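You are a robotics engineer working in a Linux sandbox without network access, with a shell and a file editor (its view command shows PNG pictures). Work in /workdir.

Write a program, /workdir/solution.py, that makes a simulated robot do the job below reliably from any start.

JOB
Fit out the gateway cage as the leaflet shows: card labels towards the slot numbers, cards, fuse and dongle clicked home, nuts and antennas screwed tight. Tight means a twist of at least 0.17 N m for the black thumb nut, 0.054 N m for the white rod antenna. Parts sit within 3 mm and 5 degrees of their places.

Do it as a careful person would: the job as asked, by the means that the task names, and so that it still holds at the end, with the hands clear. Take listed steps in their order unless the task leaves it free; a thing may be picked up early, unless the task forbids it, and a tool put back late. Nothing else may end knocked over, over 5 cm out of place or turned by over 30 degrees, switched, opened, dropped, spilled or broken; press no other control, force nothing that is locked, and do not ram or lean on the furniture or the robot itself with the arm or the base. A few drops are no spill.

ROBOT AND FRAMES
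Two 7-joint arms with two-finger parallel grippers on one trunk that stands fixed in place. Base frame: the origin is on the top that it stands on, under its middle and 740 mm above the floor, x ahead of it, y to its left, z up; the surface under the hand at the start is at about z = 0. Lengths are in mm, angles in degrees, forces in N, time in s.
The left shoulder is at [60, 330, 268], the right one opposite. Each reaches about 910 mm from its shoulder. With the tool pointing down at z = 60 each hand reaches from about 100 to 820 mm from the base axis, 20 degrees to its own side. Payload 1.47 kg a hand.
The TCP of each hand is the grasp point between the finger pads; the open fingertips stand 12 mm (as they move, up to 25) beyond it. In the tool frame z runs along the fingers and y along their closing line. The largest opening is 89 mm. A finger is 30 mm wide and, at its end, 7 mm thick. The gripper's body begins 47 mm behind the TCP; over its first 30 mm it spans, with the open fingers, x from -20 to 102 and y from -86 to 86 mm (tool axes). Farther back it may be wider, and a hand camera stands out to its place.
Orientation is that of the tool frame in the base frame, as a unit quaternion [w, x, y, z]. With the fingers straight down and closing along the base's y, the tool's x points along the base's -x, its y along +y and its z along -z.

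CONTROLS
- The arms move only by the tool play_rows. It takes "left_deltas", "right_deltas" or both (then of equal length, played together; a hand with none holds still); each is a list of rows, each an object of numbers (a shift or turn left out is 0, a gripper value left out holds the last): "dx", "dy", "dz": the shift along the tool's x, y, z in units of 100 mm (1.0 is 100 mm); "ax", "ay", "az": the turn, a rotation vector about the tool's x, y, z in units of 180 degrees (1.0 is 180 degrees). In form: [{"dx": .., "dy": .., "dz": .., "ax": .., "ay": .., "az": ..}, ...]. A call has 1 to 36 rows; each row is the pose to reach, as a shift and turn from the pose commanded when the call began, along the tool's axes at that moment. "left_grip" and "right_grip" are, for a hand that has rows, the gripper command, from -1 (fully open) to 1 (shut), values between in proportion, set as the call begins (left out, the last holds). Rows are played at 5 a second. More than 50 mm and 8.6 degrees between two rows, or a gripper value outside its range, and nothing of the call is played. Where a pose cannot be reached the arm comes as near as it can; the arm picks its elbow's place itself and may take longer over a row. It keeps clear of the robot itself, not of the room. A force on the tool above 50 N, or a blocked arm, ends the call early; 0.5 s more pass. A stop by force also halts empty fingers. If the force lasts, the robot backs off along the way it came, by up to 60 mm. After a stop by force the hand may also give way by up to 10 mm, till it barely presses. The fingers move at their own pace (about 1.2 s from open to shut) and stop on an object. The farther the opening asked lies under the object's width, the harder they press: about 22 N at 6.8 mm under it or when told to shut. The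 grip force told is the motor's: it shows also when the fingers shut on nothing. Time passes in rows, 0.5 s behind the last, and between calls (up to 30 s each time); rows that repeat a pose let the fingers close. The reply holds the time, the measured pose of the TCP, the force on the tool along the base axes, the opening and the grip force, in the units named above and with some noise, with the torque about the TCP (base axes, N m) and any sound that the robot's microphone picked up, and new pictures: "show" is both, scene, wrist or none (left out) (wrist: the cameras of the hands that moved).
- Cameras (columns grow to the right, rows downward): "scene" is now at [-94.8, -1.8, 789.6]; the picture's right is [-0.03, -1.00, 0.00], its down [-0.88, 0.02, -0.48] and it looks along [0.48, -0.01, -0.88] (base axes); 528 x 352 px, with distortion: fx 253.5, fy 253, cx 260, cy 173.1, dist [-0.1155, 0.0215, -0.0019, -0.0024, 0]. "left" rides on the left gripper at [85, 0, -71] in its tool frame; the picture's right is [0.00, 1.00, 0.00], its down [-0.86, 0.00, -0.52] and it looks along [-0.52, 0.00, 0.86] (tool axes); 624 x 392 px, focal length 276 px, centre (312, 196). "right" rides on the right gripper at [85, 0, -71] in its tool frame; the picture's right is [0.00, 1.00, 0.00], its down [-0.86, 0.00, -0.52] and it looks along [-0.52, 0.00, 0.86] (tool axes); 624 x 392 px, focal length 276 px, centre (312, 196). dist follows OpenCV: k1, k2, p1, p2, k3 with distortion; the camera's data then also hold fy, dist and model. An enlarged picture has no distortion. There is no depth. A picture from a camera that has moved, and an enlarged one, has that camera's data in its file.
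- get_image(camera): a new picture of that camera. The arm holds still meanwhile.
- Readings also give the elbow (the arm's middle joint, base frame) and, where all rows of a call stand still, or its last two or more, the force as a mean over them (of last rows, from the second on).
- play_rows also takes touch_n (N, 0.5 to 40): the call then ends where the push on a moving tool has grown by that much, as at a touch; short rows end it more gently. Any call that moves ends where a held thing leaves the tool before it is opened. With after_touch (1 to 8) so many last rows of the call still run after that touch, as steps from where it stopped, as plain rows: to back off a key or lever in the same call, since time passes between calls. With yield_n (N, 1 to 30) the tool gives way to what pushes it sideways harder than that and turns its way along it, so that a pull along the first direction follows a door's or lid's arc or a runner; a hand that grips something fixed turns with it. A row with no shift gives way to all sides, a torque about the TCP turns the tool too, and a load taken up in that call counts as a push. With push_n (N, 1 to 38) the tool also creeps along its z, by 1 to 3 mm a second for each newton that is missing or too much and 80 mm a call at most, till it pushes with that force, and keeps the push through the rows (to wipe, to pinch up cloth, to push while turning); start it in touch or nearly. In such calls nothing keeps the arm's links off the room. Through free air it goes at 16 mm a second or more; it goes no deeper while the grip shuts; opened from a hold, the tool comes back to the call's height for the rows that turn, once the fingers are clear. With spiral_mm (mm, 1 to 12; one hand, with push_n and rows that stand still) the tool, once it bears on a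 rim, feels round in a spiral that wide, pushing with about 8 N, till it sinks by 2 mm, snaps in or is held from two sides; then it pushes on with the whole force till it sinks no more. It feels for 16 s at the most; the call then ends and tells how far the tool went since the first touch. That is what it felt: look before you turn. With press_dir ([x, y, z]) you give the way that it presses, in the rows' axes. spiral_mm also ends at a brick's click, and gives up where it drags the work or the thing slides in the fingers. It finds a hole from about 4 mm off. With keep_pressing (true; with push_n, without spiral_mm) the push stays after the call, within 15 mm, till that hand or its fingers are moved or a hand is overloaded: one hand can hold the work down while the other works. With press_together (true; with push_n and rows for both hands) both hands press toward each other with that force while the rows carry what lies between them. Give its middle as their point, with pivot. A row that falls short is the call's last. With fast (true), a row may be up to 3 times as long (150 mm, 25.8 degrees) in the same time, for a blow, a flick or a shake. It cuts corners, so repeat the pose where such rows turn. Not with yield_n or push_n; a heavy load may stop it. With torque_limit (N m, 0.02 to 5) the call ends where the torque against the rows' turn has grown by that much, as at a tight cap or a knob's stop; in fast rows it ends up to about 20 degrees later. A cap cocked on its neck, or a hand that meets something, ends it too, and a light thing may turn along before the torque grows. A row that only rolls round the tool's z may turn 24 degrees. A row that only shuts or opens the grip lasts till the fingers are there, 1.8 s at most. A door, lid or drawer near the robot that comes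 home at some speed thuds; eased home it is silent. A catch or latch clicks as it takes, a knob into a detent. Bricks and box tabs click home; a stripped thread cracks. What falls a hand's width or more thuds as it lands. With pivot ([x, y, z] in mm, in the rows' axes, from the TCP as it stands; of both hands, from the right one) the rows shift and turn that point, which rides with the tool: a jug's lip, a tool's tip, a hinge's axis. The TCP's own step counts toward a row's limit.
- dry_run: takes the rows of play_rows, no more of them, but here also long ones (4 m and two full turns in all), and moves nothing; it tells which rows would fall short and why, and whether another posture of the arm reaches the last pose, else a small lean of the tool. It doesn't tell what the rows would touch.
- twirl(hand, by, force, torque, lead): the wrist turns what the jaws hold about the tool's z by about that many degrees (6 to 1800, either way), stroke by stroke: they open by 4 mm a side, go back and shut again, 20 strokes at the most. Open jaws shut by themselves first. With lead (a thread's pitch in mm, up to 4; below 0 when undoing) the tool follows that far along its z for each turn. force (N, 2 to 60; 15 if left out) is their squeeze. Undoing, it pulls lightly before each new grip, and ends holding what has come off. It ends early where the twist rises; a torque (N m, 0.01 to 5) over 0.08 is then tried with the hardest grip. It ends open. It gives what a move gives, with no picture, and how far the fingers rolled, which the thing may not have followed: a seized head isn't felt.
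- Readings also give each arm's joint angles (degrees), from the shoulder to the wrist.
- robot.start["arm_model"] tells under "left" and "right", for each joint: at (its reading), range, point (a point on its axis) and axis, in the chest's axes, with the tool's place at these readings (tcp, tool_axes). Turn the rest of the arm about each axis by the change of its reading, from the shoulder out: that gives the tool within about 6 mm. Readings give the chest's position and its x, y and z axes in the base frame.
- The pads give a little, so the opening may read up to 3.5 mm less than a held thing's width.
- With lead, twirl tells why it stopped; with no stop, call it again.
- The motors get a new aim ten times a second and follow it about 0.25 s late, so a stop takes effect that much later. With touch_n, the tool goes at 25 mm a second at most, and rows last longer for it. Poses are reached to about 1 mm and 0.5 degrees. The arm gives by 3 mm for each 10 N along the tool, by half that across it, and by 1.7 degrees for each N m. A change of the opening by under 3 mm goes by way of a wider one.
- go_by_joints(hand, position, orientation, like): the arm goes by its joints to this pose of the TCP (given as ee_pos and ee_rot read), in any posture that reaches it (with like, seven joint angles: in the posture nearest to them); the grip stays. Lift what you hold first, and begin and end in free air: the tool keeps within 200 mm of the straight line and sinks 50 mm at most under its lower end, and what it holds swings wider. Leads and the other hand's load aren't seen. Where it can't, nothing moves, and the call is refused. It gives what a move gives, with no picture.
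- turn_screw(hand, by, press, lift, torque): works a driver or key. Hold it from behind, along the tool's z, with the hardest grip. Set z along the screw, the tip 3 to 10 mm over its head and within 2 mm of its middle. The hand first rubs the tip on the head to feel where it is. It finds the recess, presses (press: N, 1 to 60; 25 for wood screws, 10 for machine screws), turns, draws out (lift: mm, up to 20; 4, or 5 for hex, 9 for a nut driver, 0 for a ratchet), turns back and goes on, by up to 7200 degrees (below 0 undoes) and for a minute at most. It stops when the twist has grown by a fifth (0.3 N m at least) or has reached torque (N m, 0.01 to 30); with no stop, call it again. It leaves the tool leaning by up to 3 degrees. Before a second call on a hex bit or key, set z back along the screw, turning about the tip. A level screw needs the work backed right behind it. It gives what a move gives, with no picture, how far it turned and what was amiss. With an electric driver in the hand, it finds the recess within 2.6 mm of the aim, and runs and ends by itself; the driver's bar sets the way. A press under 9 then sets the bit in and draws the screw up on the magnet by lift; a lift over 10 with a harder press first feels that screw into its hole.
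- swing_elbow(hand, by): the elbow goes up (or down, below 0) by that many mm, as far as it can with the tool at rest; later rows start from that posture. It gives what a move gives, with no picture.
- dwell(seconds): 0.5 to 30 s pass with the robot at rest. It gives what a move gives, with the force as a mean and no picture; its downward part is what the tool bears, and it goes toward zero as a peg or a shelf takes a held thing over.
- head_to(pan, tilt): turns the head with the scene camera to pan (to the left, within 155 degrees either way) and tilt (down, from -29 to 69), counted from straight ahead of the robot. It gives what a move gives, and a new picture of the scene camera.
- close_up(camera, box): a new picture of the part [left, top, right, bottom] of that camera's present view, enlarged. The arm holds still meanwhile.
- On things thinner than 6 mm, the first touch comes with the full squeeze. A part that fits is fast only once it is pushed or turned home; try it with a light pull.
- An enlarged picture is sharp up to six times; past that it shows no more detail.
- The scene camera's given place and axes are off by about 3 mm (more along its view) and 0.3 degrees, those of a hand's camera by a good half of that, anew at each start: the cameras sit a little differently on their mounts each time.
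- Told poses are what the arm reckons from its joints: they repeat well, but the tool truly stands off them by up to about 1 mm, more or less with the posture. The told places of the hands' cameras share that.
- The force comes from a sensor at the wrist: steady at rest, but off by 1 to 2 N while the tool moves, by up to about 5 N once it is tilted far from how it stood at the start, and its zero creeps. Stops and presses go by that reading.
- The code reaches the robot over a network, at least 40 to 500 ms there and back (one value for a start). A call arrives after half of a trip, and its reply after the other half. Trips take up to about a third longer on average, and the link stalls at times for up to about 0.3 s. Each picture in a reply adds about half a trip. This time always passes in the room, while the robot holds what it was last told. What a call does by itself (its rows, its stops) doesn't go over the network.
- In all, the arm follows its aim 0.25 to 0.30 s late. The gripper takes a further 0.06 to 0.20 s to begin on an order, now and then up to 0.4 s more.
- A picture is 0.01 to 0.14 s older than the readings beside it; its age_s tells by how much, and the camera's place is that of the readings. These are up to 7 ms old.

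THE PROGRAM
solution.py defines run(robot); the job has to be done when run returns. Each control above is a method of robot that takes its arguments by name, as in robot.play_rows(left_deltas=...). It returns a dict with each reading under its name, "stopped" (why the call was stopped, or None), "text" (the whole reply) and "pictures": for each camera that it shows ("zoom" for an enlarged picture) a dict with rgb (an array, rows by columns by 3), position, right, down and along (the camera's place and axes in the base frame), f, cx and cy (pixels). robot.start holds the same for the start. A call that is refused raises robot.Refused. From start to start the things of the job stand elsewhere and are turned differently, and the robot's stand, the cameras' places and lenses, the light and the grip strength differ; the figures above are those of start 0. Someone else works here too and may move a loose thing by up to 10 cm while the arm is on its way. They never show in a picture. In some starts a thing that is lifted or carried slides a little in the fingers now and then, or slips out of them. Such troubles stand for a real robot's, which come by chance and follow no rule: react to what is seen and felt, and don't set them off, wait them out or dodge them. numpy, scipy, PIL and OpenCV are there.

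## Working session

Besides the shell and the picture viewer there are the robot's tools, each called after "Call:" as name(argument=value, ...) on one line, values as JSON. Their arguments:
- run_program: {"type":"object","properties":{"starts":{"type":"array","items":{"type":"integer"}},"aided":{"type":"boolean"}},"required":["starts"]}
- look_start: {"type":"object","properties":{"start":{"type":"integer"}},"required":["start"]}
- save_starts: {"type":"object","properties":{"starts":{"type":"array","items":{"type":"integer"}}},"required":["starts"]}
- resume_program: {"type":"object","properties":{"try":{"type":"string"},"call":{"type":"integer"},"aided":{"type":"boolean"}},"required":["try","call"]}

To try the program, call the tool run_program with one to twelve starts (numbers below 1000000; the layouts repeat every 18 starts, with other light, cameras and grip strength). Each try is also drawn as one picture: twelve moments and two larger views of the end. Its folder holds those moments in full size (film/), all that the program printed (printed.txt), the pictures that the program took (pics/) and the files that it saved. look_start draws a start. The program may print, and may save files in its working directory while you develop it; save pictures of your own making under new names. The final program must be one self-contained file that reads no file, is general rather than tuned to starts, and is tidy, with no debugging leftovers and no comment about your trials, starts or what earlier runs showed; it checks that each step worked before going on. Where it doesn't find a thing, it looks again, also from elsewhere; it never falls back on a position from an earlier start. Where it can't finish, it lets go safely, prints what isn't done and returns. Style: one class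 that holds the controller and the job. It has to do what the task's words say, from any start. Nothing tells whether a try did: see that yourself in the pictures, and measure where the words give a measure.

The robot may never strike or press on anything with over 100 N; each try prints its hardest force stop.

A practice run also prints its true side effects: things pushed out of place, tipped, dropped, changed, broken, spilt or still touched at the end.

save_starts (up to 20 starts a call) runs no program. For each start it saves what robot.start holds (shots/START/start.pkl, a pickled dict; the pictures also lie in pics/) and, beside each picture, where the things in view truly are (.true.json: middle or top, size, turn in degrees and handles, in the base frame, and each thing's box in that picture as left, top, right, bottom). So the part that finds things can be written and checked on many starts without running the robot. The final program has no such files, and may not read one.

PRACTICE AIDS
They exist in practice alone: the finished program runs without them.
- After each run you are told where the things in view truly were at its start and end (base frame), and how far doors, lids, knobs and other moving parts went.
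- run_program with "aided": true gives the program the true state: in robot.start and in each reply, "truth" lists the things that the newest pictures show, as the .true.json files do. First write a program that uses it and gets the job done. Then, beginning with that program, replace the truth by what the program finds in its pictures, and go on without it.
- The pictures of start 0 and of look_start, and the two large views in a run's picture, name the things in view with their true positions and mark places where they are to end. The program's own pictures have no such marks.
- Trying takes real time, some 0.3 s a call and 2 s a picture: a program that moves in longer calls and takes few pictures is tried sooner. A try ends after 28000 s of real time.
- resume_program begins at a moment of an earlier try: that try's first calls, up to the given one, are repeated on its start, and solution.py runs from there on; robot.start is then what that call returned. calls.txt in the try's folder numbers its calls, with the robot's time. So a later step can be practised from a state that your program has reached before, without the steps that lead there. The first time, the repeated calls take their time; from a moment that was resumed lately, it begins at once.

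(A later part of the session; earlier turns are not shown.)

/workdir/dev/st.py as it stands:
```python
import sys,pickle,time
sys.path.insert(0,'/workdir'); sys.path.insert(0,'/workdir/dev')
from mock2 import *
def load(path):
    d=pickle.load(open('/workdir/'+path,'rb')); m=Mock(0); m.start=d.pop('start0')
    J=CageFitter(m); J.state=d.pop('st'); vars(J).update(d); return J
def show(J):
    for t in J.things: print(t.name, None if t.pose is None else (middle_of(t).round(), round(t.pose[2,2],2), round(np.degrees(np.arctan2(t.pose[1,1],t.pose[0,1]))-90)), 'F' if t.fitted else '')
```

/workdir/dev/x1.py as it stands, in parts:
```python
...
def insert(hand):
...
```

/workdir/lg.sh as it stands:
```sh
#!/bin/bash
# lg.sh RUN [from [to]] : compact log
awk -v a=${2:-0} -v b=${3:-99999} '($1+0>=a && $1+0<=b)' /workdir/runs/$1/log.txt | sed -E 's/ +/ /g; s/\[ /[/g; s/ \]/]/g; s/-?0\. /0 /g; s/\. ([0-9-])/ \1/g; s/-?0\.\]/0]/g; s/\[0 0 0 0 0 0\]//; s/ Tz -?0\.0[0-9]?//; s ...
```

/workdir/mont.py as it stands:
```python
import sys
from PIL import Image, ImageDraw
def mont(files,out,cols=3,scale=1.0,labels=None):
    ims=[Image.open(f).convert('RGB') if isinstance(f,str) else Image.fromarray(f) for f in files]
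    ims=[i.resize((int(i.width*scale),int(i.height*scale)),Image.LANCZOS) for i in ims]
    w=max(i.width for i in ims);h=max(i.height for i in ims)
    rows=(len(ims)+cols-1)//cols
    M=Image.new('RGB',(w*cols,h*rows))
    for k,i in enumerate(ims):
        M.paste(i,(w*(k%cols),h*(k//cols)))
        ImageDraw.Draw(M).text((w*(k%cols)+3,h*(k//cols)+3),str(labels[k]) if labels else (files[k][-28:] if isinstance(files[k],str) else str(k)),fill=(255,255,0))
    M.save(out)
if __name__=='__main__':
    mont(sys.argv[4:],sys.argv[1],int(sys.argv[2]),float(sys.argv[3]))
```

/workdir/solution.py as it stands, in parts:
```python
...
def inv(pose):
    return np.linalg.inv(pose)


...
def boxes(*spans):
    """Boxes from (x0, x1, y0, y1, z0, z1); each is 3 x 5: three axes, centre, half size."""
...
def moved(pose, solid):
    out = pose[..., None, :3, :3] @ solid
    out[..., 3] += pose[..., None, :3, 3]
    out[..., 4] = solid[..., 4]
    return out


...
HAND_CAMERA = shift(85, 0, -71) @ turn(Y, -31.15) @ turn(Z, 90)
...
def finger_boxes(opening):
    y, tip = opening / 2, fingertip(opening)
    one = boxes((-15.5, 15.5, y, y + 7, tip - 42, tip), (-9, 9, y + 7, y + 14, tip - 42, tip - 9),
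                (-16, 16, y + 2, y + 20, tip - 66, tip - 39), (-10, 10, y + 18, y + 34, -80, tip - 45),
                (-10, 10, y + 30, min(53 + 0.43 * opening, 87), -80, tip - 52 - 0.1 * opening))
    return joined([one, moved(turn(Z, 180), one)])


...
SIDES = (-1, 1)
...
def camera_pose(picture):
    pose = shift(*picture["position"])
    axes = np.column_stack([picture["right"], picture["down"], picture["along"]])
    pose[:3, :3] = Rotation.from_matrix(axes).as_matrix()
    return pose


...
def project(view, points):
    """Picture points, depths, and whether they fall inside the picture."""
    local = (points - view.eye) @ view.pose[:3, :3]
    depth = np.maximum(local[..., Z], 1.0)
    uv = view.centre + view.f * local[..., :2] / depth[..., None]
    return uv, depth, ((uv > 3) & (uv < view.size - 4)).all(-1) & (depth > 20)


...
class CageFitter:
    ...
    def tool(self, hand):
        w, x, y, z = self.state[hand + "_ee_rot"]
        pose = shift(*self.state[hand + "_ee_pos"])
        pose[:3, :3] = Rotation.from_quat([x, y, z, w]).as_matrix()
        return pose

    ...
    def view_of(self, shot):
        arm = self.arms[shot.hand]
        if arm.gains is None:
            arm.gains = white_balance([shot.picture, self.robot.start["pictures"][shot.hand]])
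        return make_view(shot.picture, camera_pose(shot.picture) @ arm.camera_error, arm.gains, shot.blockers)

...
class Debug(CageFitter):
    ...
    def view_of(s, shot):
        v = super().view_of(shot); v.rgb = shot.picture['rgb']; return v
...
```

View /workdir/runs/018_start3/film.png

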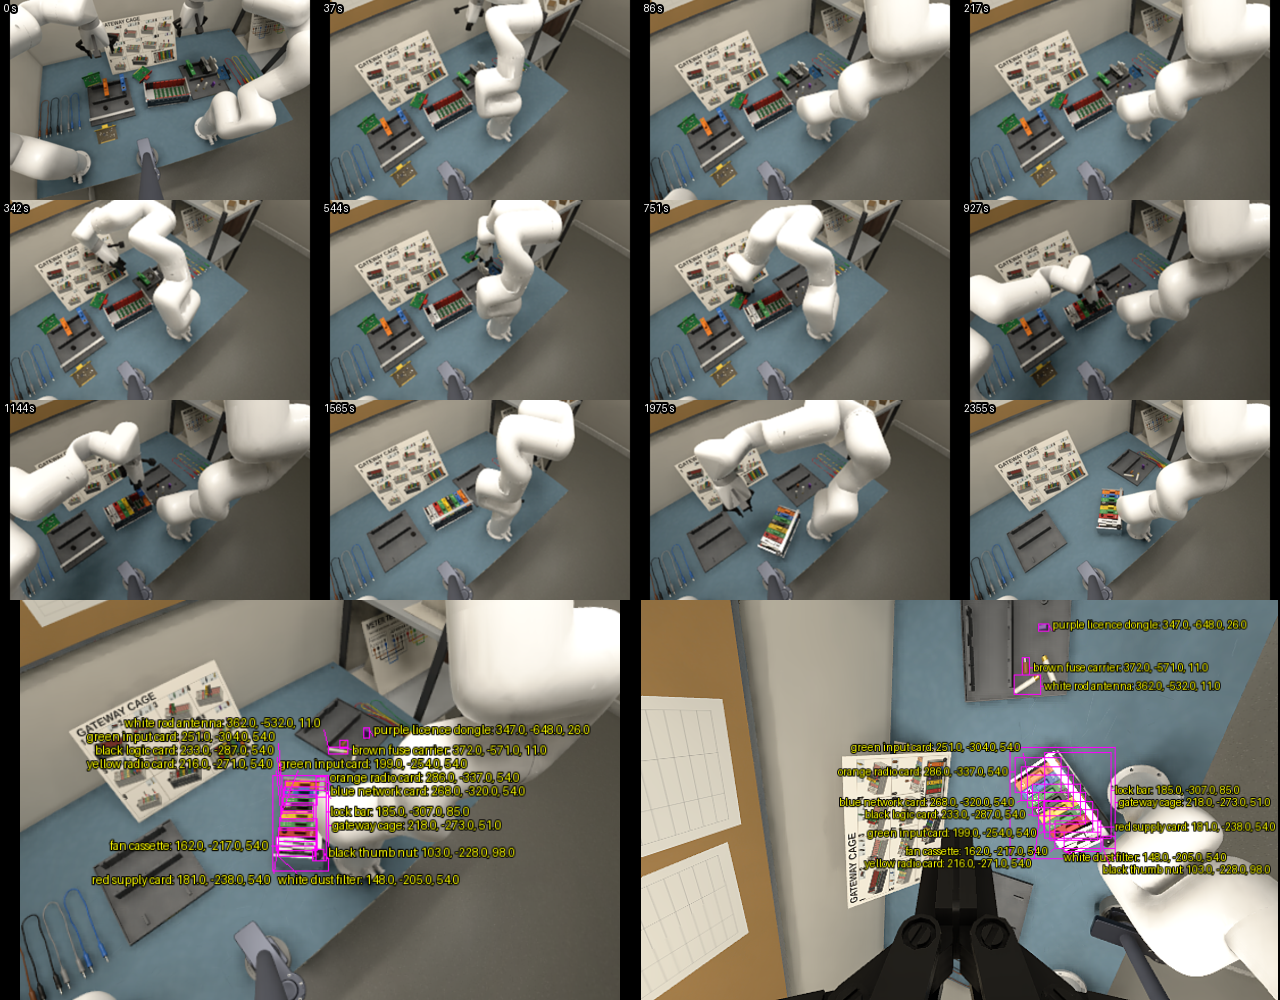

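```bash
cd /workdir && ./lg.sh 018_start3 822 890 | grep -v go_b; echo; ./lg.sh 018_start3 1000 1090 | grep -v go_b
```

```text
822 1285 JUDGE green card of slot 5 1 merit 0.78 score 0.94 n 231 at [297.5 -230.4 55.] up 1.00 moved [0 0.5 1.1 -0.6 -0.4 0.1]
822 1285 SAY the green card of slot 5 is fitted
822 1285 DUMP cpu 141
822 1285 PART lock bar
828 1293 JUDGE lock bar 2 merit 0.94 score 0.96 n 767 at [264.5 125.1 17.6] up 1.00 moved [0.2 -0.1 0.4 -2.2 -0.4 0]
828 1293 PICK lock bar 80 left cost 62 w 14.2 28.2 [0 0 1.6] [0 0 -1.] [31.3 -9.9 15 164.7 7.1 25.7 -50.5]
829 1296 l  {g0.36} @ [217.2 63.8 204.9] F [0.2 0.7 0.7] w 28.0 0.0
831 1303 l [0.5 -1.9 84.9 0.1 0.2 0.2] {touch_n: 8} @ [265.8 124.4 74.9] F [0 0.3 1.] w 28.0 0.1
833 1304 JUDGE lock bar 3 merit 0.82 score 0.93 n 999 at [264.4 124.9 17.7] up 1.00 moved [0.2 0 0 0.5 0 0]
833 1304 JUDGE lock bar 1 merit 0.60 score 0.99 n 232 at [264.2 124.8 17.2] up 1.00 moved [0.1 -0.2 -0.5 0 0.1 0]
834 1305 l [-0.1 1.2 9.2 0.4 -0.1 0] {touch_n: 8} @ [264.3 124.3 65.5] F [0.1 0.6 1.] w 28.0 0.0
835 1308 l [-0.5 -0.2 26.6 0.1 -0.4 0] {touch_n: 5} @ [264.4 125 39.4] F [0.3 0.5 1.] w 28.0 0.0
836 1309 l [0.3 0.1 0.5 -0.1 0.1 0]  @ [264.3 125.1 39.3] F [0.4 0.4 0.9] w 28.0 0.1
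837 1311 l  {g1.0} @ [264.4 125 39.4] F [0.4 0.5 0.8] w 14.1 28.5
838 1313 l [-0.5 0.3 -40 0 0 0]  @ [264.5 125.2 79.1] F [0.4 0.4 -0.3] w 14.1 28.0
839 1315 l [-0.6 0.6 -72.5 0 0 0]  @ [264.3 125.3 150.9] F [0.4 0.6 -0.4] w 14.1 27.7
841 1316 HOLD lock bar score 0.93 n 160 change(tool) [-0.9 -0.4 1.3 0.1 -0.3 0.1]
844 1320 HOLD lock bar score 0.97 n 159 change(tool) [-0.1 0 -0.2 0 0.1 0]
846 1322 JUDGE cage 1 merit 0.55 score 0.69 n 1401 at [303.3 -186.1 52.1] up 1.00 moved [0.5 0.3 0.6 0 0 0]
847 1325 l [1.6 -0.2 20.2 -0.2 -0.2 -0.1] {touch_n: 6} @ [256 -181.7 132.9] F [0.2 0.6 -0.2] w 14.1 27.6
848 1326 l [-1.1 -0.1 -0.3 0.3 0.1 -0.1] {touch_n: 6} @ [256.7 -180.8 132.5] F [0.3 0.3 0.1] w 14.1 28.2
849 1327 l [-0.1 0.5 -0.7 0.3 0.1 -0.1] {touch_n: 6} @ [255.7 -180.1 133.3] F [0.5 0 0] w 14.1 28.4
850 1328 l [0.4 -0.6 0.1 -0.1 -0.2 0.4] {touch_n: 6} @ [256.2 -181 133.8] F [0.4 0.4 -0.3] w 14.1 28.1
852 1330 HOLD lock bar score 0.94 n 160 change(tool) [0.1 -0.1 -0.2 0 -0.1 -0.1]
854 1331 JUDGE cage 1 merit 0.55 score 0.70 n 1247 at [303.3 -186.1 52.2] up 1.00 moved [0 -0.1 0.6 0 0 0]
855 1333 l [-0.6 0.2 0.7 -0.4 0.2 0] {touch_n: 6} @ [255.9 -180.6 133.] F [0.4 -0.2 0] w 14.1 28.0
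856 1335 l [0 0 13 0 0 0] {touch_n: 4} @ [255.9 -179.8 119.6] F [0.5 0.7 0.1] w 14.1 28.5
856 1335 OFF [-0.5 -0.2 11.8 0.1 -0.1 0]
857 1337 l [0 0 11.8 0 0 0] {touch_n: 7} @ [256.3 -180.5 109.4] F [0.8 0.5 0.9] w 14.1 27.8 | row 3 (left hand): TOUCH 
857 1337 OFF [0 0.1 1.6 -0.3 0.1 0]
858 1339 l  {push_n: 6} @ [256.4 -180.9 109.3] F [-0.4 2.9 6.1] w 14.1 27.8
858 1339 OFF [0.4 0.2 1.5 -0.3 0.1 0]
859 1340 l  {push_n: 1} @ [256 -180.3 109.9] F [0.3 0.4 -0.2] w 14.1 28.1
859 1340 OFF [-0.1 -0.2 2.1 -0.3 0.1 0]
860 1342 l  {g0.50} @ [256.4 -180.2 109.9] F [0.4 0.4 0.6] w 22.4 0.2
861 1343 l [0 0 -25 0 0 0]  @ [256.1 -179.8 134.9] F [0.4 0.7 0.7] w 22.4 0.0
862 1344 l [0 0.1 -14.7 0 0 0]  @ [256.6 -180 149.2] F [0.5 0.2 0.8] w 22.4 0.1
864 1345 JUDGE lock bar 1 merit 0.78 score 0.93 n 229 at [256.3 -180.3 86.4] up 1.00 moved [0.3 -0.3 1.7 0 0 0]
864 1345 SAY the lock bar is fitted
864 1345 DUMP cpu 143
864 1345 PART nut 1
870 1354 JUDGE nut 1 2 merit 0.84 score 0.88 n 226 at [313.1 155.7 13.2] up 1.00 moved [-0.3 0.3 -0.1 1.2 -0.3 0]
870 1354 PICK nut 1 80 right cost 26 w 23.7 37.7 [0 0 5.] [0 0 -1.] [62.7 29.5 0 111.5 -1.3 37.6 18.7]
872 1359 r  {g0.15} @ [262.5 -424.1 664.9] F [0.7 -0.9 0.3] w 38.1 0.0
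875 1369 r [-2 -1.5 91.1 0 0.1 -0.2] {touch_n: 8} @ [311.3 156.2 69.2] F [0.4 -0.8 0.3] w 38.1 0.1
877 1370 JUDGE nut 1 3 merit 0.81 score 0.84 n 338 at [312.9 155.5 13.2] up 1.00 moved [-0.4 -0.3 0.1 -0.5 1.2 0]
877 1370 JUDGE nut 1 1 merit 0.75 score 0.82 n 112 at [312.6 155.1 12.9] up 1.00 moved [-0.3 -0.3 -0.3 0.3 0.1 0]
878 1372 r [-0.4 1.9 8.4 0.7 -1 0.3] {touch_n: 8} @ [312.8 153.9 60.5] F [0.3 -0.8 0.5] w 38.1 0.0
879 1374 r [0.3 -0.7 26.7 0.1 -0.2 -0.2] {touch_n: 5} @ [312.6 155.5 33.6] F [0.6 -0.6 0.3] w 38.1 0.0
880 1375 r [-0.4 0.4 -0.3 0.2 -0.2 -0.1]  @ [312.5 155 34.1] F [0.5 -0.9 -0.1] w 38.1 0.0
881 1377 r  {g1.0} @ [312.5 154.9 34.2] F [0.6 -1 0] w 24.0 27.7
882 1379 r [0.1 -0.6 -40 0 0 0]  @ [312.3 155 74.5] F [0.6 -0.7 0] w 24.0 27.7
883 1381 r [0.1 -1.2 -80.4 0 0 0]  @ [312.4 155.1 154.7] F [0.4 -1 0] w 23.7 27.8
885 1382 HOLD nut 1 score 0.89 n 80 change(tool) [-4.8 0 4.4 -0.7 -4.3 0]
886 1385 SAY the nut 1 slipped out of the fingers
886 1385 DUMP cpu 144
886 1385 PART nut 1

1000 1585 HOLD nut 1 score 0.91 n 71 change(tool) [-1.3 -0.2 -0.1 0.1 -5 -0.8]
1004 1591 HOLD nut 1 score 0.88 n 72 change(tool) [0.2 0.1 0.2 0.3 -0.3 1.6]
1006 1593 JUDGE cage 1 merit 0.60 score 0.71 n 1698 at [303.4 -186.2 51.9] up 1.00 moved [0.1 0.1 0.4 0 0 0.2]
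1007 1595 r [-6.1 -0.6 18 -0.8 0.6 -0.3] {touch_n: 6} @ [284.3 -68.9 135.1] F [0.6 -0.1 -0.2] w 22.4 27.8
1008 1596 r [-0.2 0.1 -0.6 0.2 -0.4 0] {touch_n: 6} @ [284.2 -68.5 136.4] F [0.4 0 -0.5] w 22.4 27.8
1009 1598 r [-0.8 -0.3 0.6 -0.1 0.1 -0.1] {touch_n: 6} @ [285.2 -69.4 135.3] F [0.3 -0.1 -0.3] w 22.4 27.4
1010 1599 r [0.7 0.5 -0.1 -0.1 0.1 -0.1] {touch_n: 6} @ [284.3 -68.7 135.2] F [0.1 -0.2 -0.3] w 22.4 28.1
1012 1600 HOLD nut 1 score 0.84 n 72 change(tool) [0 0 -0.4 0.1 0.9 0.3]
1014 1602 JUDGE cage 1 merit 0.60 score 0.71 n 1327 at [303.7 -186.3 52.] up 1.00 moved [0.1 0.3 0.5 0 0 0]
1015 1603 r [-0.2 -0.3 -0.1 -0.3 -0.8 -0.1] {touch_n: 6} @ [284.2 -68.7 135.6] F [0.2 0.2 -0.6] w 22.4 27.8
1016 1604 r [-0.5 -0.2 0.2 0.1 0 0.1] {touch_n: 6} @ [284.5 -68.9 135.7] F [0.2 -0.1 -0.6] w 22.4 27.6
1017 1606 r [-0.2 -0.1 0.4 0.1 0 0.1] {touch_n: 6} @ [285.2 -69.5 134.7] F [0.3 -0.3 -0.2] w 22.4 28.0
1018 1607 r [0.8 0.4 -0.3 0.1 0 0.1] {touch_n: 6} @ [284.2 -68.9 135.8] F [0.3 -0.1 -0.4] w 22.4 28.0
1019 1610 r [-4.5 -0.2 12.8 0 0 0] {touch_n: 4} @ [284.8 -68.3 124.1] F [0.4 0 0] w 22.4 27.6 | row 10 (right hand): TOUCH 
1019 1610 OFF [0.2 0.5 5.3 -0.1 0.5 0]
1020 1611 r  {push_n: 4} @ [284.8 -68.3 124.1] F [-1.5 -1.4 5.3] w 22.4 28.0
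1020 1611 OFF [0.2 0.5 5.3 -0.1 0.5 0]
1020 1611 SAY h 5.3
1021 1627 . twir r [38 -8 3 143 19 57 -127.] {by: 1800, lead: 0.7, torque: 0.22100000000000003} @ [276.6 -67.5 125.] F [0.4 -0.2 -0.5] w 34.7 0.1 | the twist at the wrist rose to the torque asked for [fingers rolled: 62.0, strokes
1021 1627 SAY off [-7.3 3.5 6.1 -0.1 0 0]
1022 1628 r [0 0 -25 0 0 0]  @ [284.4 -69.3 149.1] F [0.2 -0.2 -0.5] w 34.7 0.1
1024 1629 JUDGE nut 1 1 merit 0.71 score 0.79 n 110 at [271.9 -66.4 101.9] up 1.00 moved [0.7 0.3 4.2 -0.3 -0.9 0]
1024 1629 SAY the nut 1 doesnt sit in its place
1024 1629 DUMP cpu 158
1024 1629 PART nut 1
1030 1636 JUDGE nut 1 2 merit 0.80 score 0.83 n 224 at [271.2 -66.4 102.5] up 1.00 moved [0 0.1 4.8 -1.7 -0.7 0]
1030 1636 PICK nut 1 80 left cost 16 w 23.7 37.7 [0 0 0] [0 0 -1.] [62 3.9 0 132.4 -0.1 41.8 -6.7]
1032 1641 l  {g0.15} @ [281 299.5 664.4] F [-0.1 0.2 0.6] w 37.1 0.0
1034 1645 l [-1.1 -0.1 24.5 -0.2 0.4 0.2] {touch_n: 8} @ [270.3 -64.8 153.7] F [-0.3 0 0.9] w 37.1 0.0
1036 1646 JUDGE nut 1 3 merit 0.79 score 0.82 n 336 at [270.9 -66.2 102.8] up 1.00 moved [-0.4 0.4 0.3 1.3 1 0]
1036 1646 JUDGE nut 1 1 merit 0.76 score 0.83 n 112 at [271 -66.5 103.3] up 1.00 moved [0 -0.2 0.5 0.1 -0.2 0]
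1037 1648 l [1 -0.2 7.8 -0.2 -1.9 -0.4] {touch_n: 8} @ [270.7 -65.7 145.9] F [0.1 0.1 0.6] w 37.1 0.0
1038 1650 l [0.5 -0.2 26.7 0.2 -0.2 0.2] {touch_n: 5} @ [271.2 -66.4 119.4] F [-0.1 0.1 0.7] w 37.1 0.0
1039 1652 l  {g1.0} @ [270.8 -66.6 119.6] F [-1.7 -0.5 1.2] w 22.1 27.5
1040 1654 l  {push_n: 4} @ [270.8 -66.6 119.5] F [-3.4 0.7 5.] w 22.1 27.9
1040 1654 OFF [-0.6 0.2 5.5 -0.5 -0.1 0]
1040 1654 SAY h 5.5
1041 1717 . twir l [28 6 34 131 -5 44 -153.] {by: 1800, lead: 0.7, torque: 0.22100000000000003} @ [270.9 -66.1 117.1] F [0 0.2 0.6] w 33.9 0.0 | [fingers rolled: 1050.0, strokes: 7]
1041 1717 SAY off [-0.1 -0.8 3.1 0 0 0]
1042 1779 . twir l [22 7 40 131 -6 44 -153.] {by: 1800, lead: 0.7, torque: 0.22100000000000003} @ [270.5 -65.9 114.5] F [0.1 0.5 0.7] w 33.9 0.0 | [fingers rolled: 900.0, strokes: 6]
1042 1779 SAY off [0.2 -1.1 0.5 0 0 0]
1043 1804 . twir l [26 7 37 131 -5 44 -102.] {by: 1800, lead: 0.7, torque: 0.22100000000000003} @ [270.3 -65.8 114.6] F [-0.4 0.5 0.9] w 33.3 0.0 | the twist at the wrist rose to the torque asked for [fingers rolled: 147.0, stroke
1043 1804 SAY off [-0.9 -1.1 0.6 0 0 0]
1044 1805 l [0 0 -25 0 0 0]  @ [270.4 -65.9 140.1] F [-0.2 0.2 0.7] w 33.3 0.0
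1046 1807 JUDGE nut 1 1 merit 0.67 score 0.76 n 112 at [270.5 -66.4 98.7] up 1.00 moved [-0.3 -0.8 1 0.6 -0.6 0]
1046 1807 SAY the nut 1 is fitted
1046 1807 DUMP cpu 160
1046 1807 PART nut 2
1052 1814 JUDGE nut 2 2 merit 0.90 score 0.94 n 225 at [314.4 38.7 13.5] up 1.00 moved [-0.1 -0.2 0.8 -0.2 1 0]
1052 1814 PICK nut 2 80 left cost 23 w 23.7 37.7 [0 0 5.] [0 0 -1.] [49.3 6.7 0 146.9 -3 25.8 -23.1]
1053 1816 l  {g0.15} @ [344.8 116.2 153.4] F [0.2 0.4 0.6] w 37.1 0.0
1055 1822 l [-0.1 1.8 90.9 -0.1 0.1 0.1] {touch_n: 8} @ [312.9 37.8 69.] F [0.1 0.3 1.] w 37.1 0.0
1057 1823 JUDGE nut 2 3 merit 0.89 score 0.92 n 337 at [314.3 38.7 13.2] up 1.00 moved [0.1 0 -0.3 -0.3 -0.1 0]
1057 1823 JUDGE nut 2 1 merit 0.83 score 0.91 n 112 at [314.2 38.6 13.] up 1.00 moved [0.1 0 -0.2 -0.4 -0.3 0]
1058 1825 l [0.4 -0.3 8.2 -0.3 -0.8 0.2] {touch_n: 8} @ [314.3 38.2 60.9] F [0.3 0.3 1.2] w 37.1 0.2
1059 1828 l [0.2 0.8 27 0.3 -0.1 -0.3] {touch_n: 5} @ [313.5 38 34.3] F [0 0 0.7] w 37.1 0.0
1060 1828 l [-0.1 -0.4 0.4 -0.1 0.2 -0.3]  @ [313.5 38 34.1] F [-0.2 0.3 0.9] w 37.1 0.0
1061 1830 l  {g1.0} @ [314.1 38.8 34.] F [0 0.3 1.3] w 24.0 28.2
1062 1832 l [-0.4 -1.1 -40 0 0 0]  @ [313.9 38.6 73.4] F [0 0.5 0.7] w 24.0 27.9
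1063 1834 l [-1.3 -1.9 -81.3 0 0 0]  @ [314.1 39 154.9] F [-0.4 0.5 0.6] w 24.0 27.9
1065 1836 HOLD nut 2 score 0.86 n 87 change(tool) [-4.9 -0.4 4.5 -0.6 -4.4 -0.2]
1068 1840 HOLD nut 2 score 0.82 n 86 change(tool) [-0.4 -0.1 0.6 0.1 -0.3 0.4]
1070 1842 JUDGE cage 1 merit 0.48 score 0.62 n 1047 at [304.2 -185.2 51.8] up 1.00 moved [-1.2 0.4 0.3 0 0 -0.4]
1071 1845 l [-2.4 1 18.4 -0.3 0.2 0] {touch_n: 6} @ [241.6 -296 141.5] F [-0.1 0.3 0.4] w 24.0 28.0
1072 1846 l [-0.5 -0.7 0.9 0.2 -0.1 0] {touch_n: 6} @ [241.9 -295.3 140.4] F [-0.2 0 0.6] w 24.0 28.0
1073 1847 l [0.3 -0.3 -0.1 -0.2 0.3 0] {touch_n: 6} @ [242.8 -296.1 140.2] F [0 0.3 0.7] w 24.0 28.0
1074 1848 l [-0.6 0.5 -0.4 0.1 -0.2 0.1] {touch_n: 6} @ [241.7 -295.3 141.] F [0 -0.1 0.7] w 24.0 27.6
1076 1849 HOLD nut 2 score 0.75 n 93 change(tool) [-0.3 -0.1 0.5 -0.1 -0.1 0.4]
1078 1851 JUDGE cage 1 merit 0.48 score 0.64 n 913 at [304.3 -185.1 51.7] up 1.00 moved [-0.1 0.1 0.1 0 0 0]
1079 1853 l [0.4 -0.5 -0.1 0.3 0 0] {touch_n: 6} @ [242.5 -296 140.8] F [-0.2 0.2 0.6] w 24.0 27.7
1080 1854 l [-0.3 0.2 -0.3 -0.1 0.4 -0.1] {touch_n: 6} @ [242.5 -295.7 140.8] F [0.1 0.3 0.8] w 24.0 28.1
1081 1855 l [0 0.2 -0.3 0 -0.4 -0.1] {touch_n: 6} @ [241.8 -295.3 141.2] F [-0.4 0.1 0.9] w 24.0 28.1
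1082 1856 l [0.4 -0.4 0.1 -0.2 0.3 -0.1] {touch_n: 6} @ [242.3 -295.7 140.6] F [0 0.3 0.9] w 24.0 27.9
1083 1859 l [-1.1 0.1 12.4 0 0 0] {touch_n: 4} @ [242.6 -296.2 132.4] F [-0.3 0.6 1.6] w 24.0 27.8 | row 9 (left hand): TOUCH 
1083 1859 OFF [-0.3 0.6 7.7 0.2 -0.2 0]
1084 1860 l  {push_n: 4} @ [242.7 -296.3 132.4] F [-0.6 1.4 3.9] w 24.0 28.0
1084 1860 OFF [-0.4 0.6 7.7 0.2 -0.2 0]
1084 1860 SAY h 7.7
1085 1865 . twir l [66 37 11 82 -7 55 -45.] {by: 1800, lead: 0.7, torque: 0.22100000000000003} @ [240.9 -302.2 142.6] F [-0.3 -0.5 1.2] w 13.1 24.5 | it has come off its thread and is still held [the right upper arm leant on somet
1085 1865 SAY off [-8.5 3.9 18 0 0.1 0]
1086 1866 l [0 0 -25 0 0 0]  @ [241.5 -298.5 163.9] F [-0.1 0.1 0.7] w 12.8 25.2
1088 1867 JUDGE nut 2 1 merit 0.04 score 0.09 n 78 at [242.7 -291.3 102.] up 1.00 moved [0.8 -0.6 4.3 0.3 0.3 0]
1088 1867 SAY the nut 2 doesnt sit in its place
1088 1867 DUMP cpu 161
1088 1867 PART nut 2
```

```bash
cd /workdir && grep twir runs/018_start*/log.txt | sed -E 's/.*\| //' ; ./lg.sh 018_start3 1088 1220 | grep -vE 'go_b.*0\.[0-9]$' | cut -c1-200; grep -n "twirl" -A3 runs/018_start3/calls.txt | head -20
```

```text
the twist at the wrist rose to the torque asked for ['fingers rolled: 62.0', 'strokes: 2', 'stopped: the twist at the wrist rose to the torque asked for']
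 ['fingers rolled: 1050.0', 'strokes: 7']
 ['fingers rolled: 900.0', 'strokes: 6']
the twist at the wrist rose to the torque asked for ['fingers rolled: 147.0', 'strokes: 3', 'stopped: the twist at the wrist rose to the torque asked for']
it has come off its thread and is still held ['the right upper arm leant on something, up to 42 N', 'heard: pop, pop, thud, thud', 'fingers rolled: 40.0', 'strokes: 1', 'stopped: it has come off its thread and is still held']
the grip shut on nothing ['fingers rolled: 110.0', 'strokes: 2', 'stopped: the grip shut on nothing']
1088 1867 JUDGE nut 2 1 merit 0.04 score 0.09 n 78 at [242.7 -291.3 102.] up 1.00 moved [0.8 -0.6 4.3 0.3 0.3 0]
1088 1867 SAY the nut 2 doesnt sit in its place
1088 1867 DUMP cpu 161
1088 1867 PART nut 2
1089 1871 . go_b l [23 -18 2 74 -2 103 -45.]  @ [388.8 180.8 614.9] F [0.1 0 0.6] w 12.5 25.3
1090 1872 . go_b l [8 -32 0 72 0 115 -45.]  @ [280.1 298.7 665.2] F [0.3 0.3 0.8] w 12.5 24.9
1096 1880 JUDGE nut 2 2 merit 0.00 score 0.03 n 225 at [242.5 -291.9 98.7] up 1.00 moved [0 0 1 0.8 3.5 0]
1120 1907 JUDGE nut 2 2 merit 0.34 score 0.40 n 212 at [214.2 -159.3 74.5] up 0.15 moved [3.3 -1 0.1 -5.3 0.3 0]
1126 1914 JUDGE nut 2 2 merit 0.30 score 0.41 n 182 at [213.5 -160.5 78.] up 0.01 moved [-4.8 2.1 0.1 5.3 7.8 0]
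1180 1984 . go_b l [51 -25 14 139 21 91 -152.]  @ [90.1 75.2 238.1] F [0.1 0.4 0.6] w 9.6 25.8
1182 1986 . go_b l [41 -22 0 134 11 81 -142.]  @ [258.6 95.7 247.6] F [0.1 0.4 0.6] w 9.6 25.6
1184 1987 . go_b l [24 -8 -1 122 14 77 -131.]  @ [394.9 126.7 247.4] F [0.1 0.3 1.1] w 9.6 25.1
1186 1989 . go_b l [19 7 -5 106 18 73 -112.]  @ [516.3 147.9 247.7] F [0 0.5 0.8] w 9.6 25.9
1188 1991 . go_b l [12 21 -2 88 19 68 -86.]  @ [630.5 156.1 247.3] F [0.1 0.5 0.9] w 9.1 25.5
1190 1993 . go_b l [-6 20 0 89 18 74 -101.]  @ [630.6 321.5 247.5] F [0 0 1.1] w 9.1 25.5
1192 1994 . go_b l [-7 4 2 108 14 78 -129.]  @ [516.1 313 247.5] F [0.1 0.3 0.8] w 9.1 25.8
1194 1997 . go_b l [-5 -24 -2 136 13 78 -130]  @ [372.8 313.1 247.] F [-0.2 0.1 0.8] w 9.1 25.1
1196 2000 . go_b l [17 -41 -16 149 6 93 -144.]  @ [234.6 281.3 237.4] F [0.4 0.3 0.9] w 9.1 25.6
1198 2002 . go_b l [2 -50 -2 154 8 104 -148.]  @ [167.5 290.9 237.2] F [0.3 0.2 0.6] w 9.1 25.9
1200 2002 REFUSED go_by_joints it found no way there; nothing moved
1201 2007 . go_b l [-6 -44 3 132 3 106 -39.]  @ [249.9 328.1 345.2] F [-0.2 0.3 0.6] w 9.1 25.8
1202 2012 . go_b l [-40 -44 16 151 -5 98 149.]  @ [174.2 426.1 235.5] F [0 0.1 1.3] w 9.1 26.1
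1204 2014 . go_b l [-9 -45 2 150 -9 89 143.]  @ [250 395.4 247.2] F [0.3 0.4 0.9] w 9.1 25.5
1206 2015 . go_b l [2 -24 1 137 -15 77 127.]  @ [371.7 373.4 246.8] F [-0.3 0.5 0.8] w 9.1 25.7
1208 2017 . go_b l [5 -8 -1 124 -19 67 102.]  @ [485.7 365.5 246.5] F [-0.5 0.4 0.9] w 9.1 25.6
1210 2020 . go_b l [3 7 -3 109 -17 57 69.]  @ [599.8 373.6 246.3] F [0.1 0.1 0.7] w 9.1 25.4
1212 2028 . go_b l [7 -32 0 72 0 115 60]  @ [281.1 298.9 664.5] F [0.3 -0.1 0.4] w 8.8 26.0
1217 2035 . go_b r [79 -52 0 139 -2 88 -124.]  @ [116.1 -96.8 349.4] F [-0.7 1.2 -2.2] w 34.4 0.0 | stopped (left hand): the held thing left the tool [heard: thud]
1217 2035 SAY a move was stopped: stopped (left hand): the held thing left the tool; the commanded pose is now the measured one
1217 2035 DUMP cpu 174
1217 2035 PART nut 2
1020:1020 1626.6 s twirl
1021-1021 1628.0 s play_rows
1022-1022 1629.2 s dwell
1023-1023 1629.5 s close_up
--
1040:1040 1717.1 s twirl
1041:1041 1778.9 s twirl
1042:1042 1804.0 s twirl
1043-1043 1805.3 s play_rows
1044-1044 1806.6 s dwell
1045-1045 1806.8 s close_up
--
1084:1084 1864.7 s twirl
1085-1085 1866.1 s play_rows
1086-1086 1867.3 s dwell
1087-1087 1867.6 s close_up
```

```bash
cd /workdir && ls runs/018_start3/dbg | awk '$1>="1060" && $1<="1130"' | tr '\n' ' '; cd runs/018_start3/dbg; python ../../../mont.py /workdir/v/a.png 2 0.9 1065_hold_nut.jpg 1078_j1_cag.jpg 1088_j1_nut.jpg 1046_j1_nut.jpg; python ../../../mont.py /workdir/v/b.png 1 0.8 1096_j2_nut.jpg 1120_j2_nut.jpg
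```

```text
1065_hold_nut.jpg 1068_hold_nut.jpg 1070_j1_cag.jpg 1076_hold_nut.jpg 1078_j1_cag.jpg 1088_j1_nut.jpg 1096_j2_nut.jpg 1120_j2_nut.jpg 1126_j2_nut.jpg 
```

View /workdir/v/a.png

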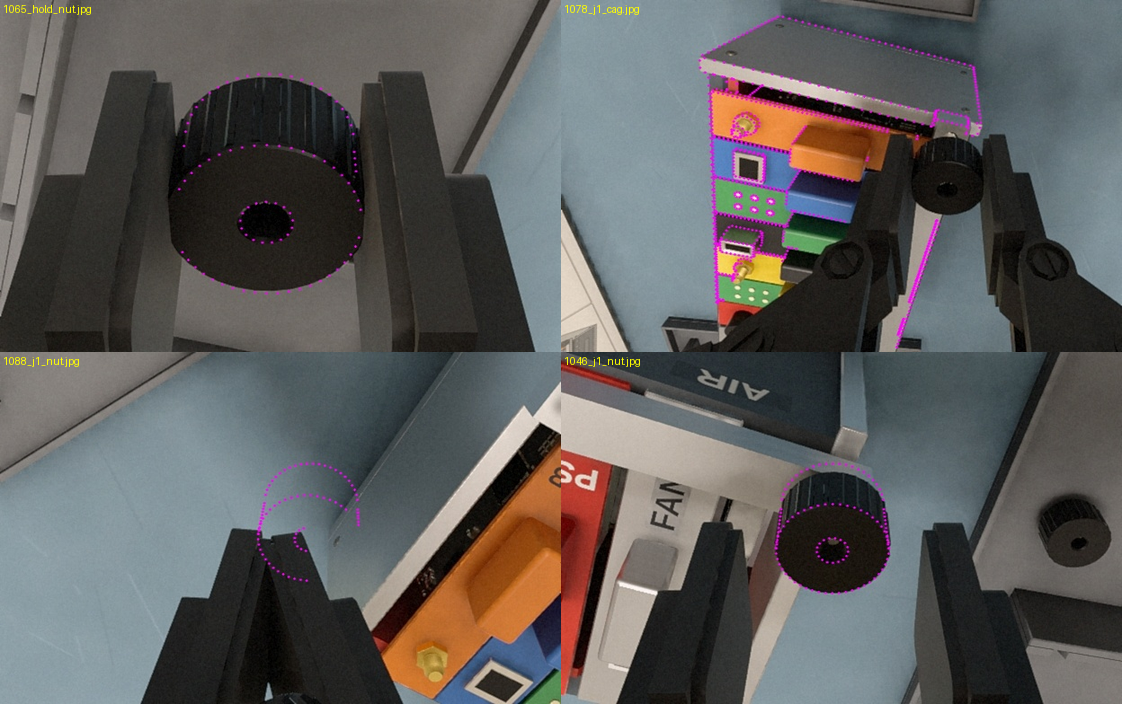

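View /workdir/v/b.png

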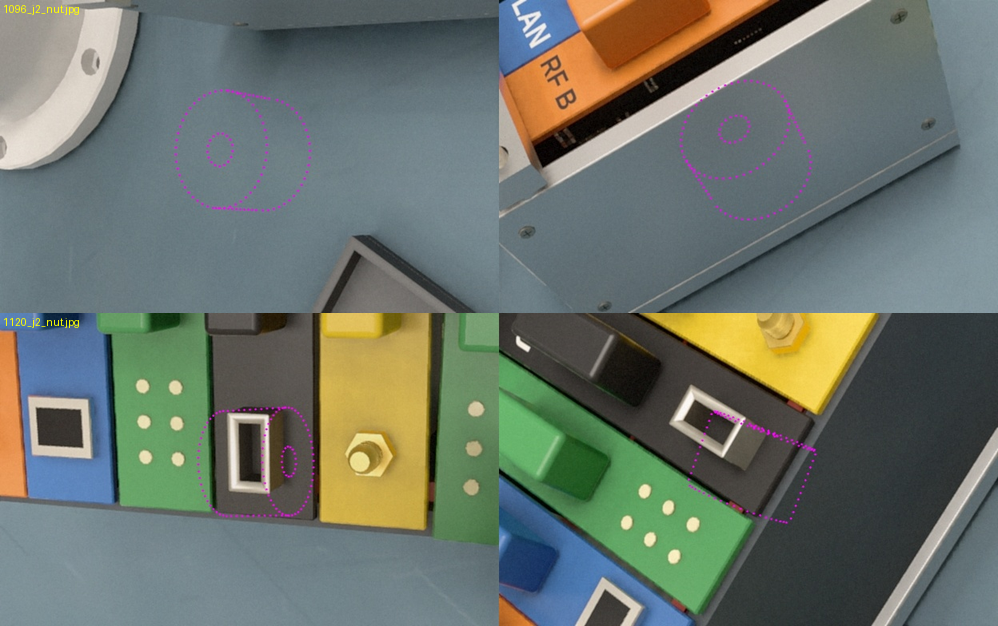

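```bash
cd /workdir && ls runs/018_start3/pics | wc -l; ls runs/018_start3/pics | tail -4; grep -n close_up runs/018_start3/calls.txt | awk '{print NR, $0}' | grep -E ' (884|1064|999|1067):' ; grep -cE 'close_up|get_image|head_to' runs/018_start3/calls.txt; grep CAL runs/018_start*/log.txt; cat dev/vu.py
```

```text
766
986_zoom.json
986_zoom.png
993_zoom.json
993_zoom.png
156 884:884 1382.7 s close_up
172 999:999 1585.6 s close_up
185 1064:1064 1835.9 s close_up
186 1067:1067 1840.5 s close_up
380
runs/018_start0/log.txt:96 140 CAL left [10.7  9.1 31.3 -1.3  1.2  1.7] [335.3 -59.9   0.2]
runs/018_start0/log.txt:115 169 CAL right [-2.2 -9.  -6.6 -1.5 -1.6 -1.5] [336.2 -60.4  -0. ]
runs/018_start3/log.txt:96 128 CAL left [15.4  2.3 10.8  0.1 -1.1 -0.3] [ 303.1 -185.3    0. ]
runs/018_start3/log.txt:115 156 CAL right [10.9  0.4  8.  -2.  -1.  -1.1] [ 302.7 -185.3    0. ]
runs/018_start4/log.txt:106 131 CAL left [ 21.1  -0.1 -42.5  -1.3  -0.3  -1.2] [ 336.5 -160.    -0.2]
runs/018_start4/log.txt:125 155 CAL right [-10.   14.1 -29.6   0.   -0.3  -1. ] [ 335.8 -159.7   -0.2]
import pickle,numpy as np,cv2,sys
sys.path.insert(0,'/workdir')
from mont import mont
def pic(l):
    p=l[2]['pictures']; return p.get('zoom') or p[l[1]]
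def proj(p,P):
    d=np.asarray(P,float)-p['position']
    z=d@p['along'];x=d@p['right']/z;y=d@p['down']/z
    if 'dist' in p:
        k1,k2,p1,p2,k3=p['dist'];r=x*x+y*y;s=1+k1*r+k2*r*r
        x,y=x*s+2*p1*x*y+p2*(r+2*x*x),y*s+p1*(r+2*y*y)+2*p2*x*y
    return np.stack([p['cx']+p['f']*x,p['cy']+p.get('fy',p['f'])*y],-1)
def ortho(p,O,U,V,w,h,grid=0):
    """picture resampled on the plane O+u*U+v*V"""
    u,v=np.meshgrid(np.arange(w),np.arange(h))
    P=np.asarray(O,float)+u[...,None]*np.asarray(U)+v[...,None]*np.asarray(V)
    uv=proj(p,P).astype(np.float32)
    d=P-p['position']; uv[(d@p['along'])/np.linalg.norm(d,axis=-1)<.5]=-9
    return cv2.remap(p['rgb'],uv[...,0],uv[...,1],cv2.INTER_CUBIC)
def gridded(im,u0,v0,du,dv,step):
    im=im.copy();o=im.copy();h,w=im.shape[:2]
    for k in range(-300,300):
        u=int(round((k*step-u0)/du));v=int(round((k*step-v0)/dv))
        if 0<=u<w: cv2.line(o,(u,0),(u,h),(255,255,0),1); cv2.putText(im,str(k*step),(u+1,10),0,.3,(255,0,255));cv2.putText(o,str(k*step),(u+1,10),0,.3,(255,0,255))
        if 0<=v<h: cv2.line(o,(0,v),(w,v),(255,255,0),1); cv2.putText(im,str(k*step),(0,v-1),0,.3,(255,0,255));cv2.putText(o,str(k*step),(0,v-1),0,.3,(255,0,255))
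    return cv2.addWeighted(im,.75,o,.25,0)
```

```bash
cd /workdir && cat > dev/pv.py <<'E'
import sys,json; sys.path.insert(0,'/workdir/dev')
from st import *
from PIL import Image
from solution import _overlay
def getpic(run,n,kind='zoom'):
    b=f'/workdir/runs/{run}/pics/{n:03d}_{kind}'; p=json.load(open(b+'.json')); p['rgb']=np.array(Image.open(b+'.png').convert('RGB')); return p
def getview(J,run,n,hand,kind='zoom'):
    p=getpic(run,n,kind); v=J.view_of(Record(hand=hand,picture=p,blockers=boxes())); v.rgb=p['rgb']; v.tool=camera_pose(p)@inv(HAND_CAMERA); return v
def wire(im,v,solid,c=(0,255,0)):
    for b in solid:
        P={s:b[:,3]+b[:,:3]@(np.array(s)*b[:,4]) for s in itertools.product(SIDES,repeat=3)}
        for s in P:
            for t in P:
                if s<t and sum(a!=b for a,b in zip(s,t))==1:
                    u=project(v,np.array([P[s],P[t]]))[0]; cv2.line(im,tuple((u[0]*16).astype(int)),tuple((u[1]*16).astype(int)),c,1,cv2.LINE_AA,4)
    return im
def bright(v,g=.6): return (255*(v.rgb/255.)**g).astype(np.uint8)
def save(ims,cols=2,f='/workdir/v/a.png'):
    ims=list(ims)+[np.zeros_like(ims[0])]*(-len(ims)%cols)
    Image.fromarray(np.vstack([np.hstack(ims[i:i+cols]) for i in range(0,len(ims),cols)])).save(f)
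E
ls runs/018_start3/pics | grep -E '^(106[3-8]|88[3-6]|99[89]|1000)_' ; cat > /tmp/a.py <<'E'
import sys; sys.path.insert(0,'/workdir/dev')
from pv import *
J=load('runs/018_start3/state1046.pkl'); ims=[]
for n,h,w in ((1064,'left',24),(884,'right',23.7),(999,'right',22.4),(1056,'left',37.1)):
    v=getview(J,'018_start3',n,h); print(v.f,v.tool[:3,3]); ims.append(wire(bright(v),v,moved(v.tool,finger_boxes(w)[::5])))
save(ims)
E
python /tmp/a.py
```

```text
1065_zoom.json
1065_zoom.png
1067_zoom.json
1067_zoom.png
885_zoom.json
885_zoom.pngTraceback (most recent call last):
  File "/tmp/a.py", line 5, in <module>
    v=getview(J,'018_start3',n,h); print(v.f,v.tool[:3,3]); ims.append(wire(bright(v),v,moved(v.tool,finger_boxes(w)[::5])))
  File "/workdir/dev/pv.py", line 8, in getview
    p=getpic(run,n,kind); v=J.view_of(Record(hand=hand,picture=p,blockers=boxes())); v.rgb=p['rgb']; v.tool=camera_pose(p)@inv(HAND_CAMERA); return v
  File "/workdir/dev/pv.py", line 6, in getpic
    b=f'/workdir/runs/{run}/pics/{n:03d}_{kind}'; p=json.load(open(b+'.json')); p['rgb']=np.array(Image.open(b+'.png').convert('RGB')); return p
                                                              ~~~~^^^^^^^^^^^
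FileNotFoundError: [Errno 2] No such file or directory: '/workdir/runs/018_start3/pics/1064_zoom.json'
```

View /workdir/v/a.png

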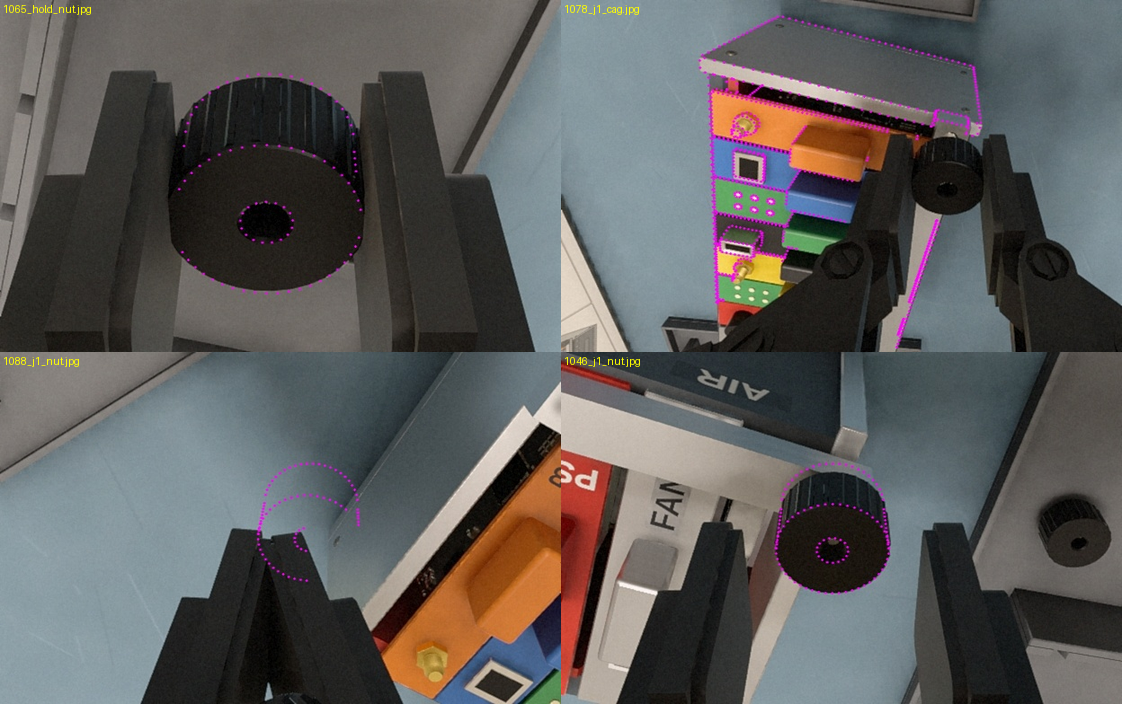

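```bash
cd /workdir && python - <<'E'
s=open('dev/pv.py').read()
s=s.replace("""    b=f'/workdir/runs/{run}/pics/{n:03d}_{kind}';""","""    n=min((int(f.split('_')[0]) for f in os.listdir(f'/workdir/runs/{run}/pics') if kind in f),key=lambda k:abs(k-n-.1))
    b=f'/workdir/runs/{run}/pics/{n:03d}_{kind}';""")
open('dev/pv.py','w').write(s)
E
ls runs/018_start3/pics | grep png | sort -n | awk '$1+0>1040 && $1+0<1090' | tr '\n' ' '; python /tmp/a.py
```

```text
1043_zoom.png 1047_zoom.png 1053_zoom.png 1061_zoom.png 1065_zoom.png 1067_zoom.png 1073_zoom.png 1075_zoom.png 1085_zoom.png 1088_zoom.png 1087.9 [284.5 -68.2 153.6]
641.4 [218.   62.2 205.2]
1375.1 [ 136.5 -639.7  144.4]
1254.6 [ 105.8 -565.6   65.4]
```

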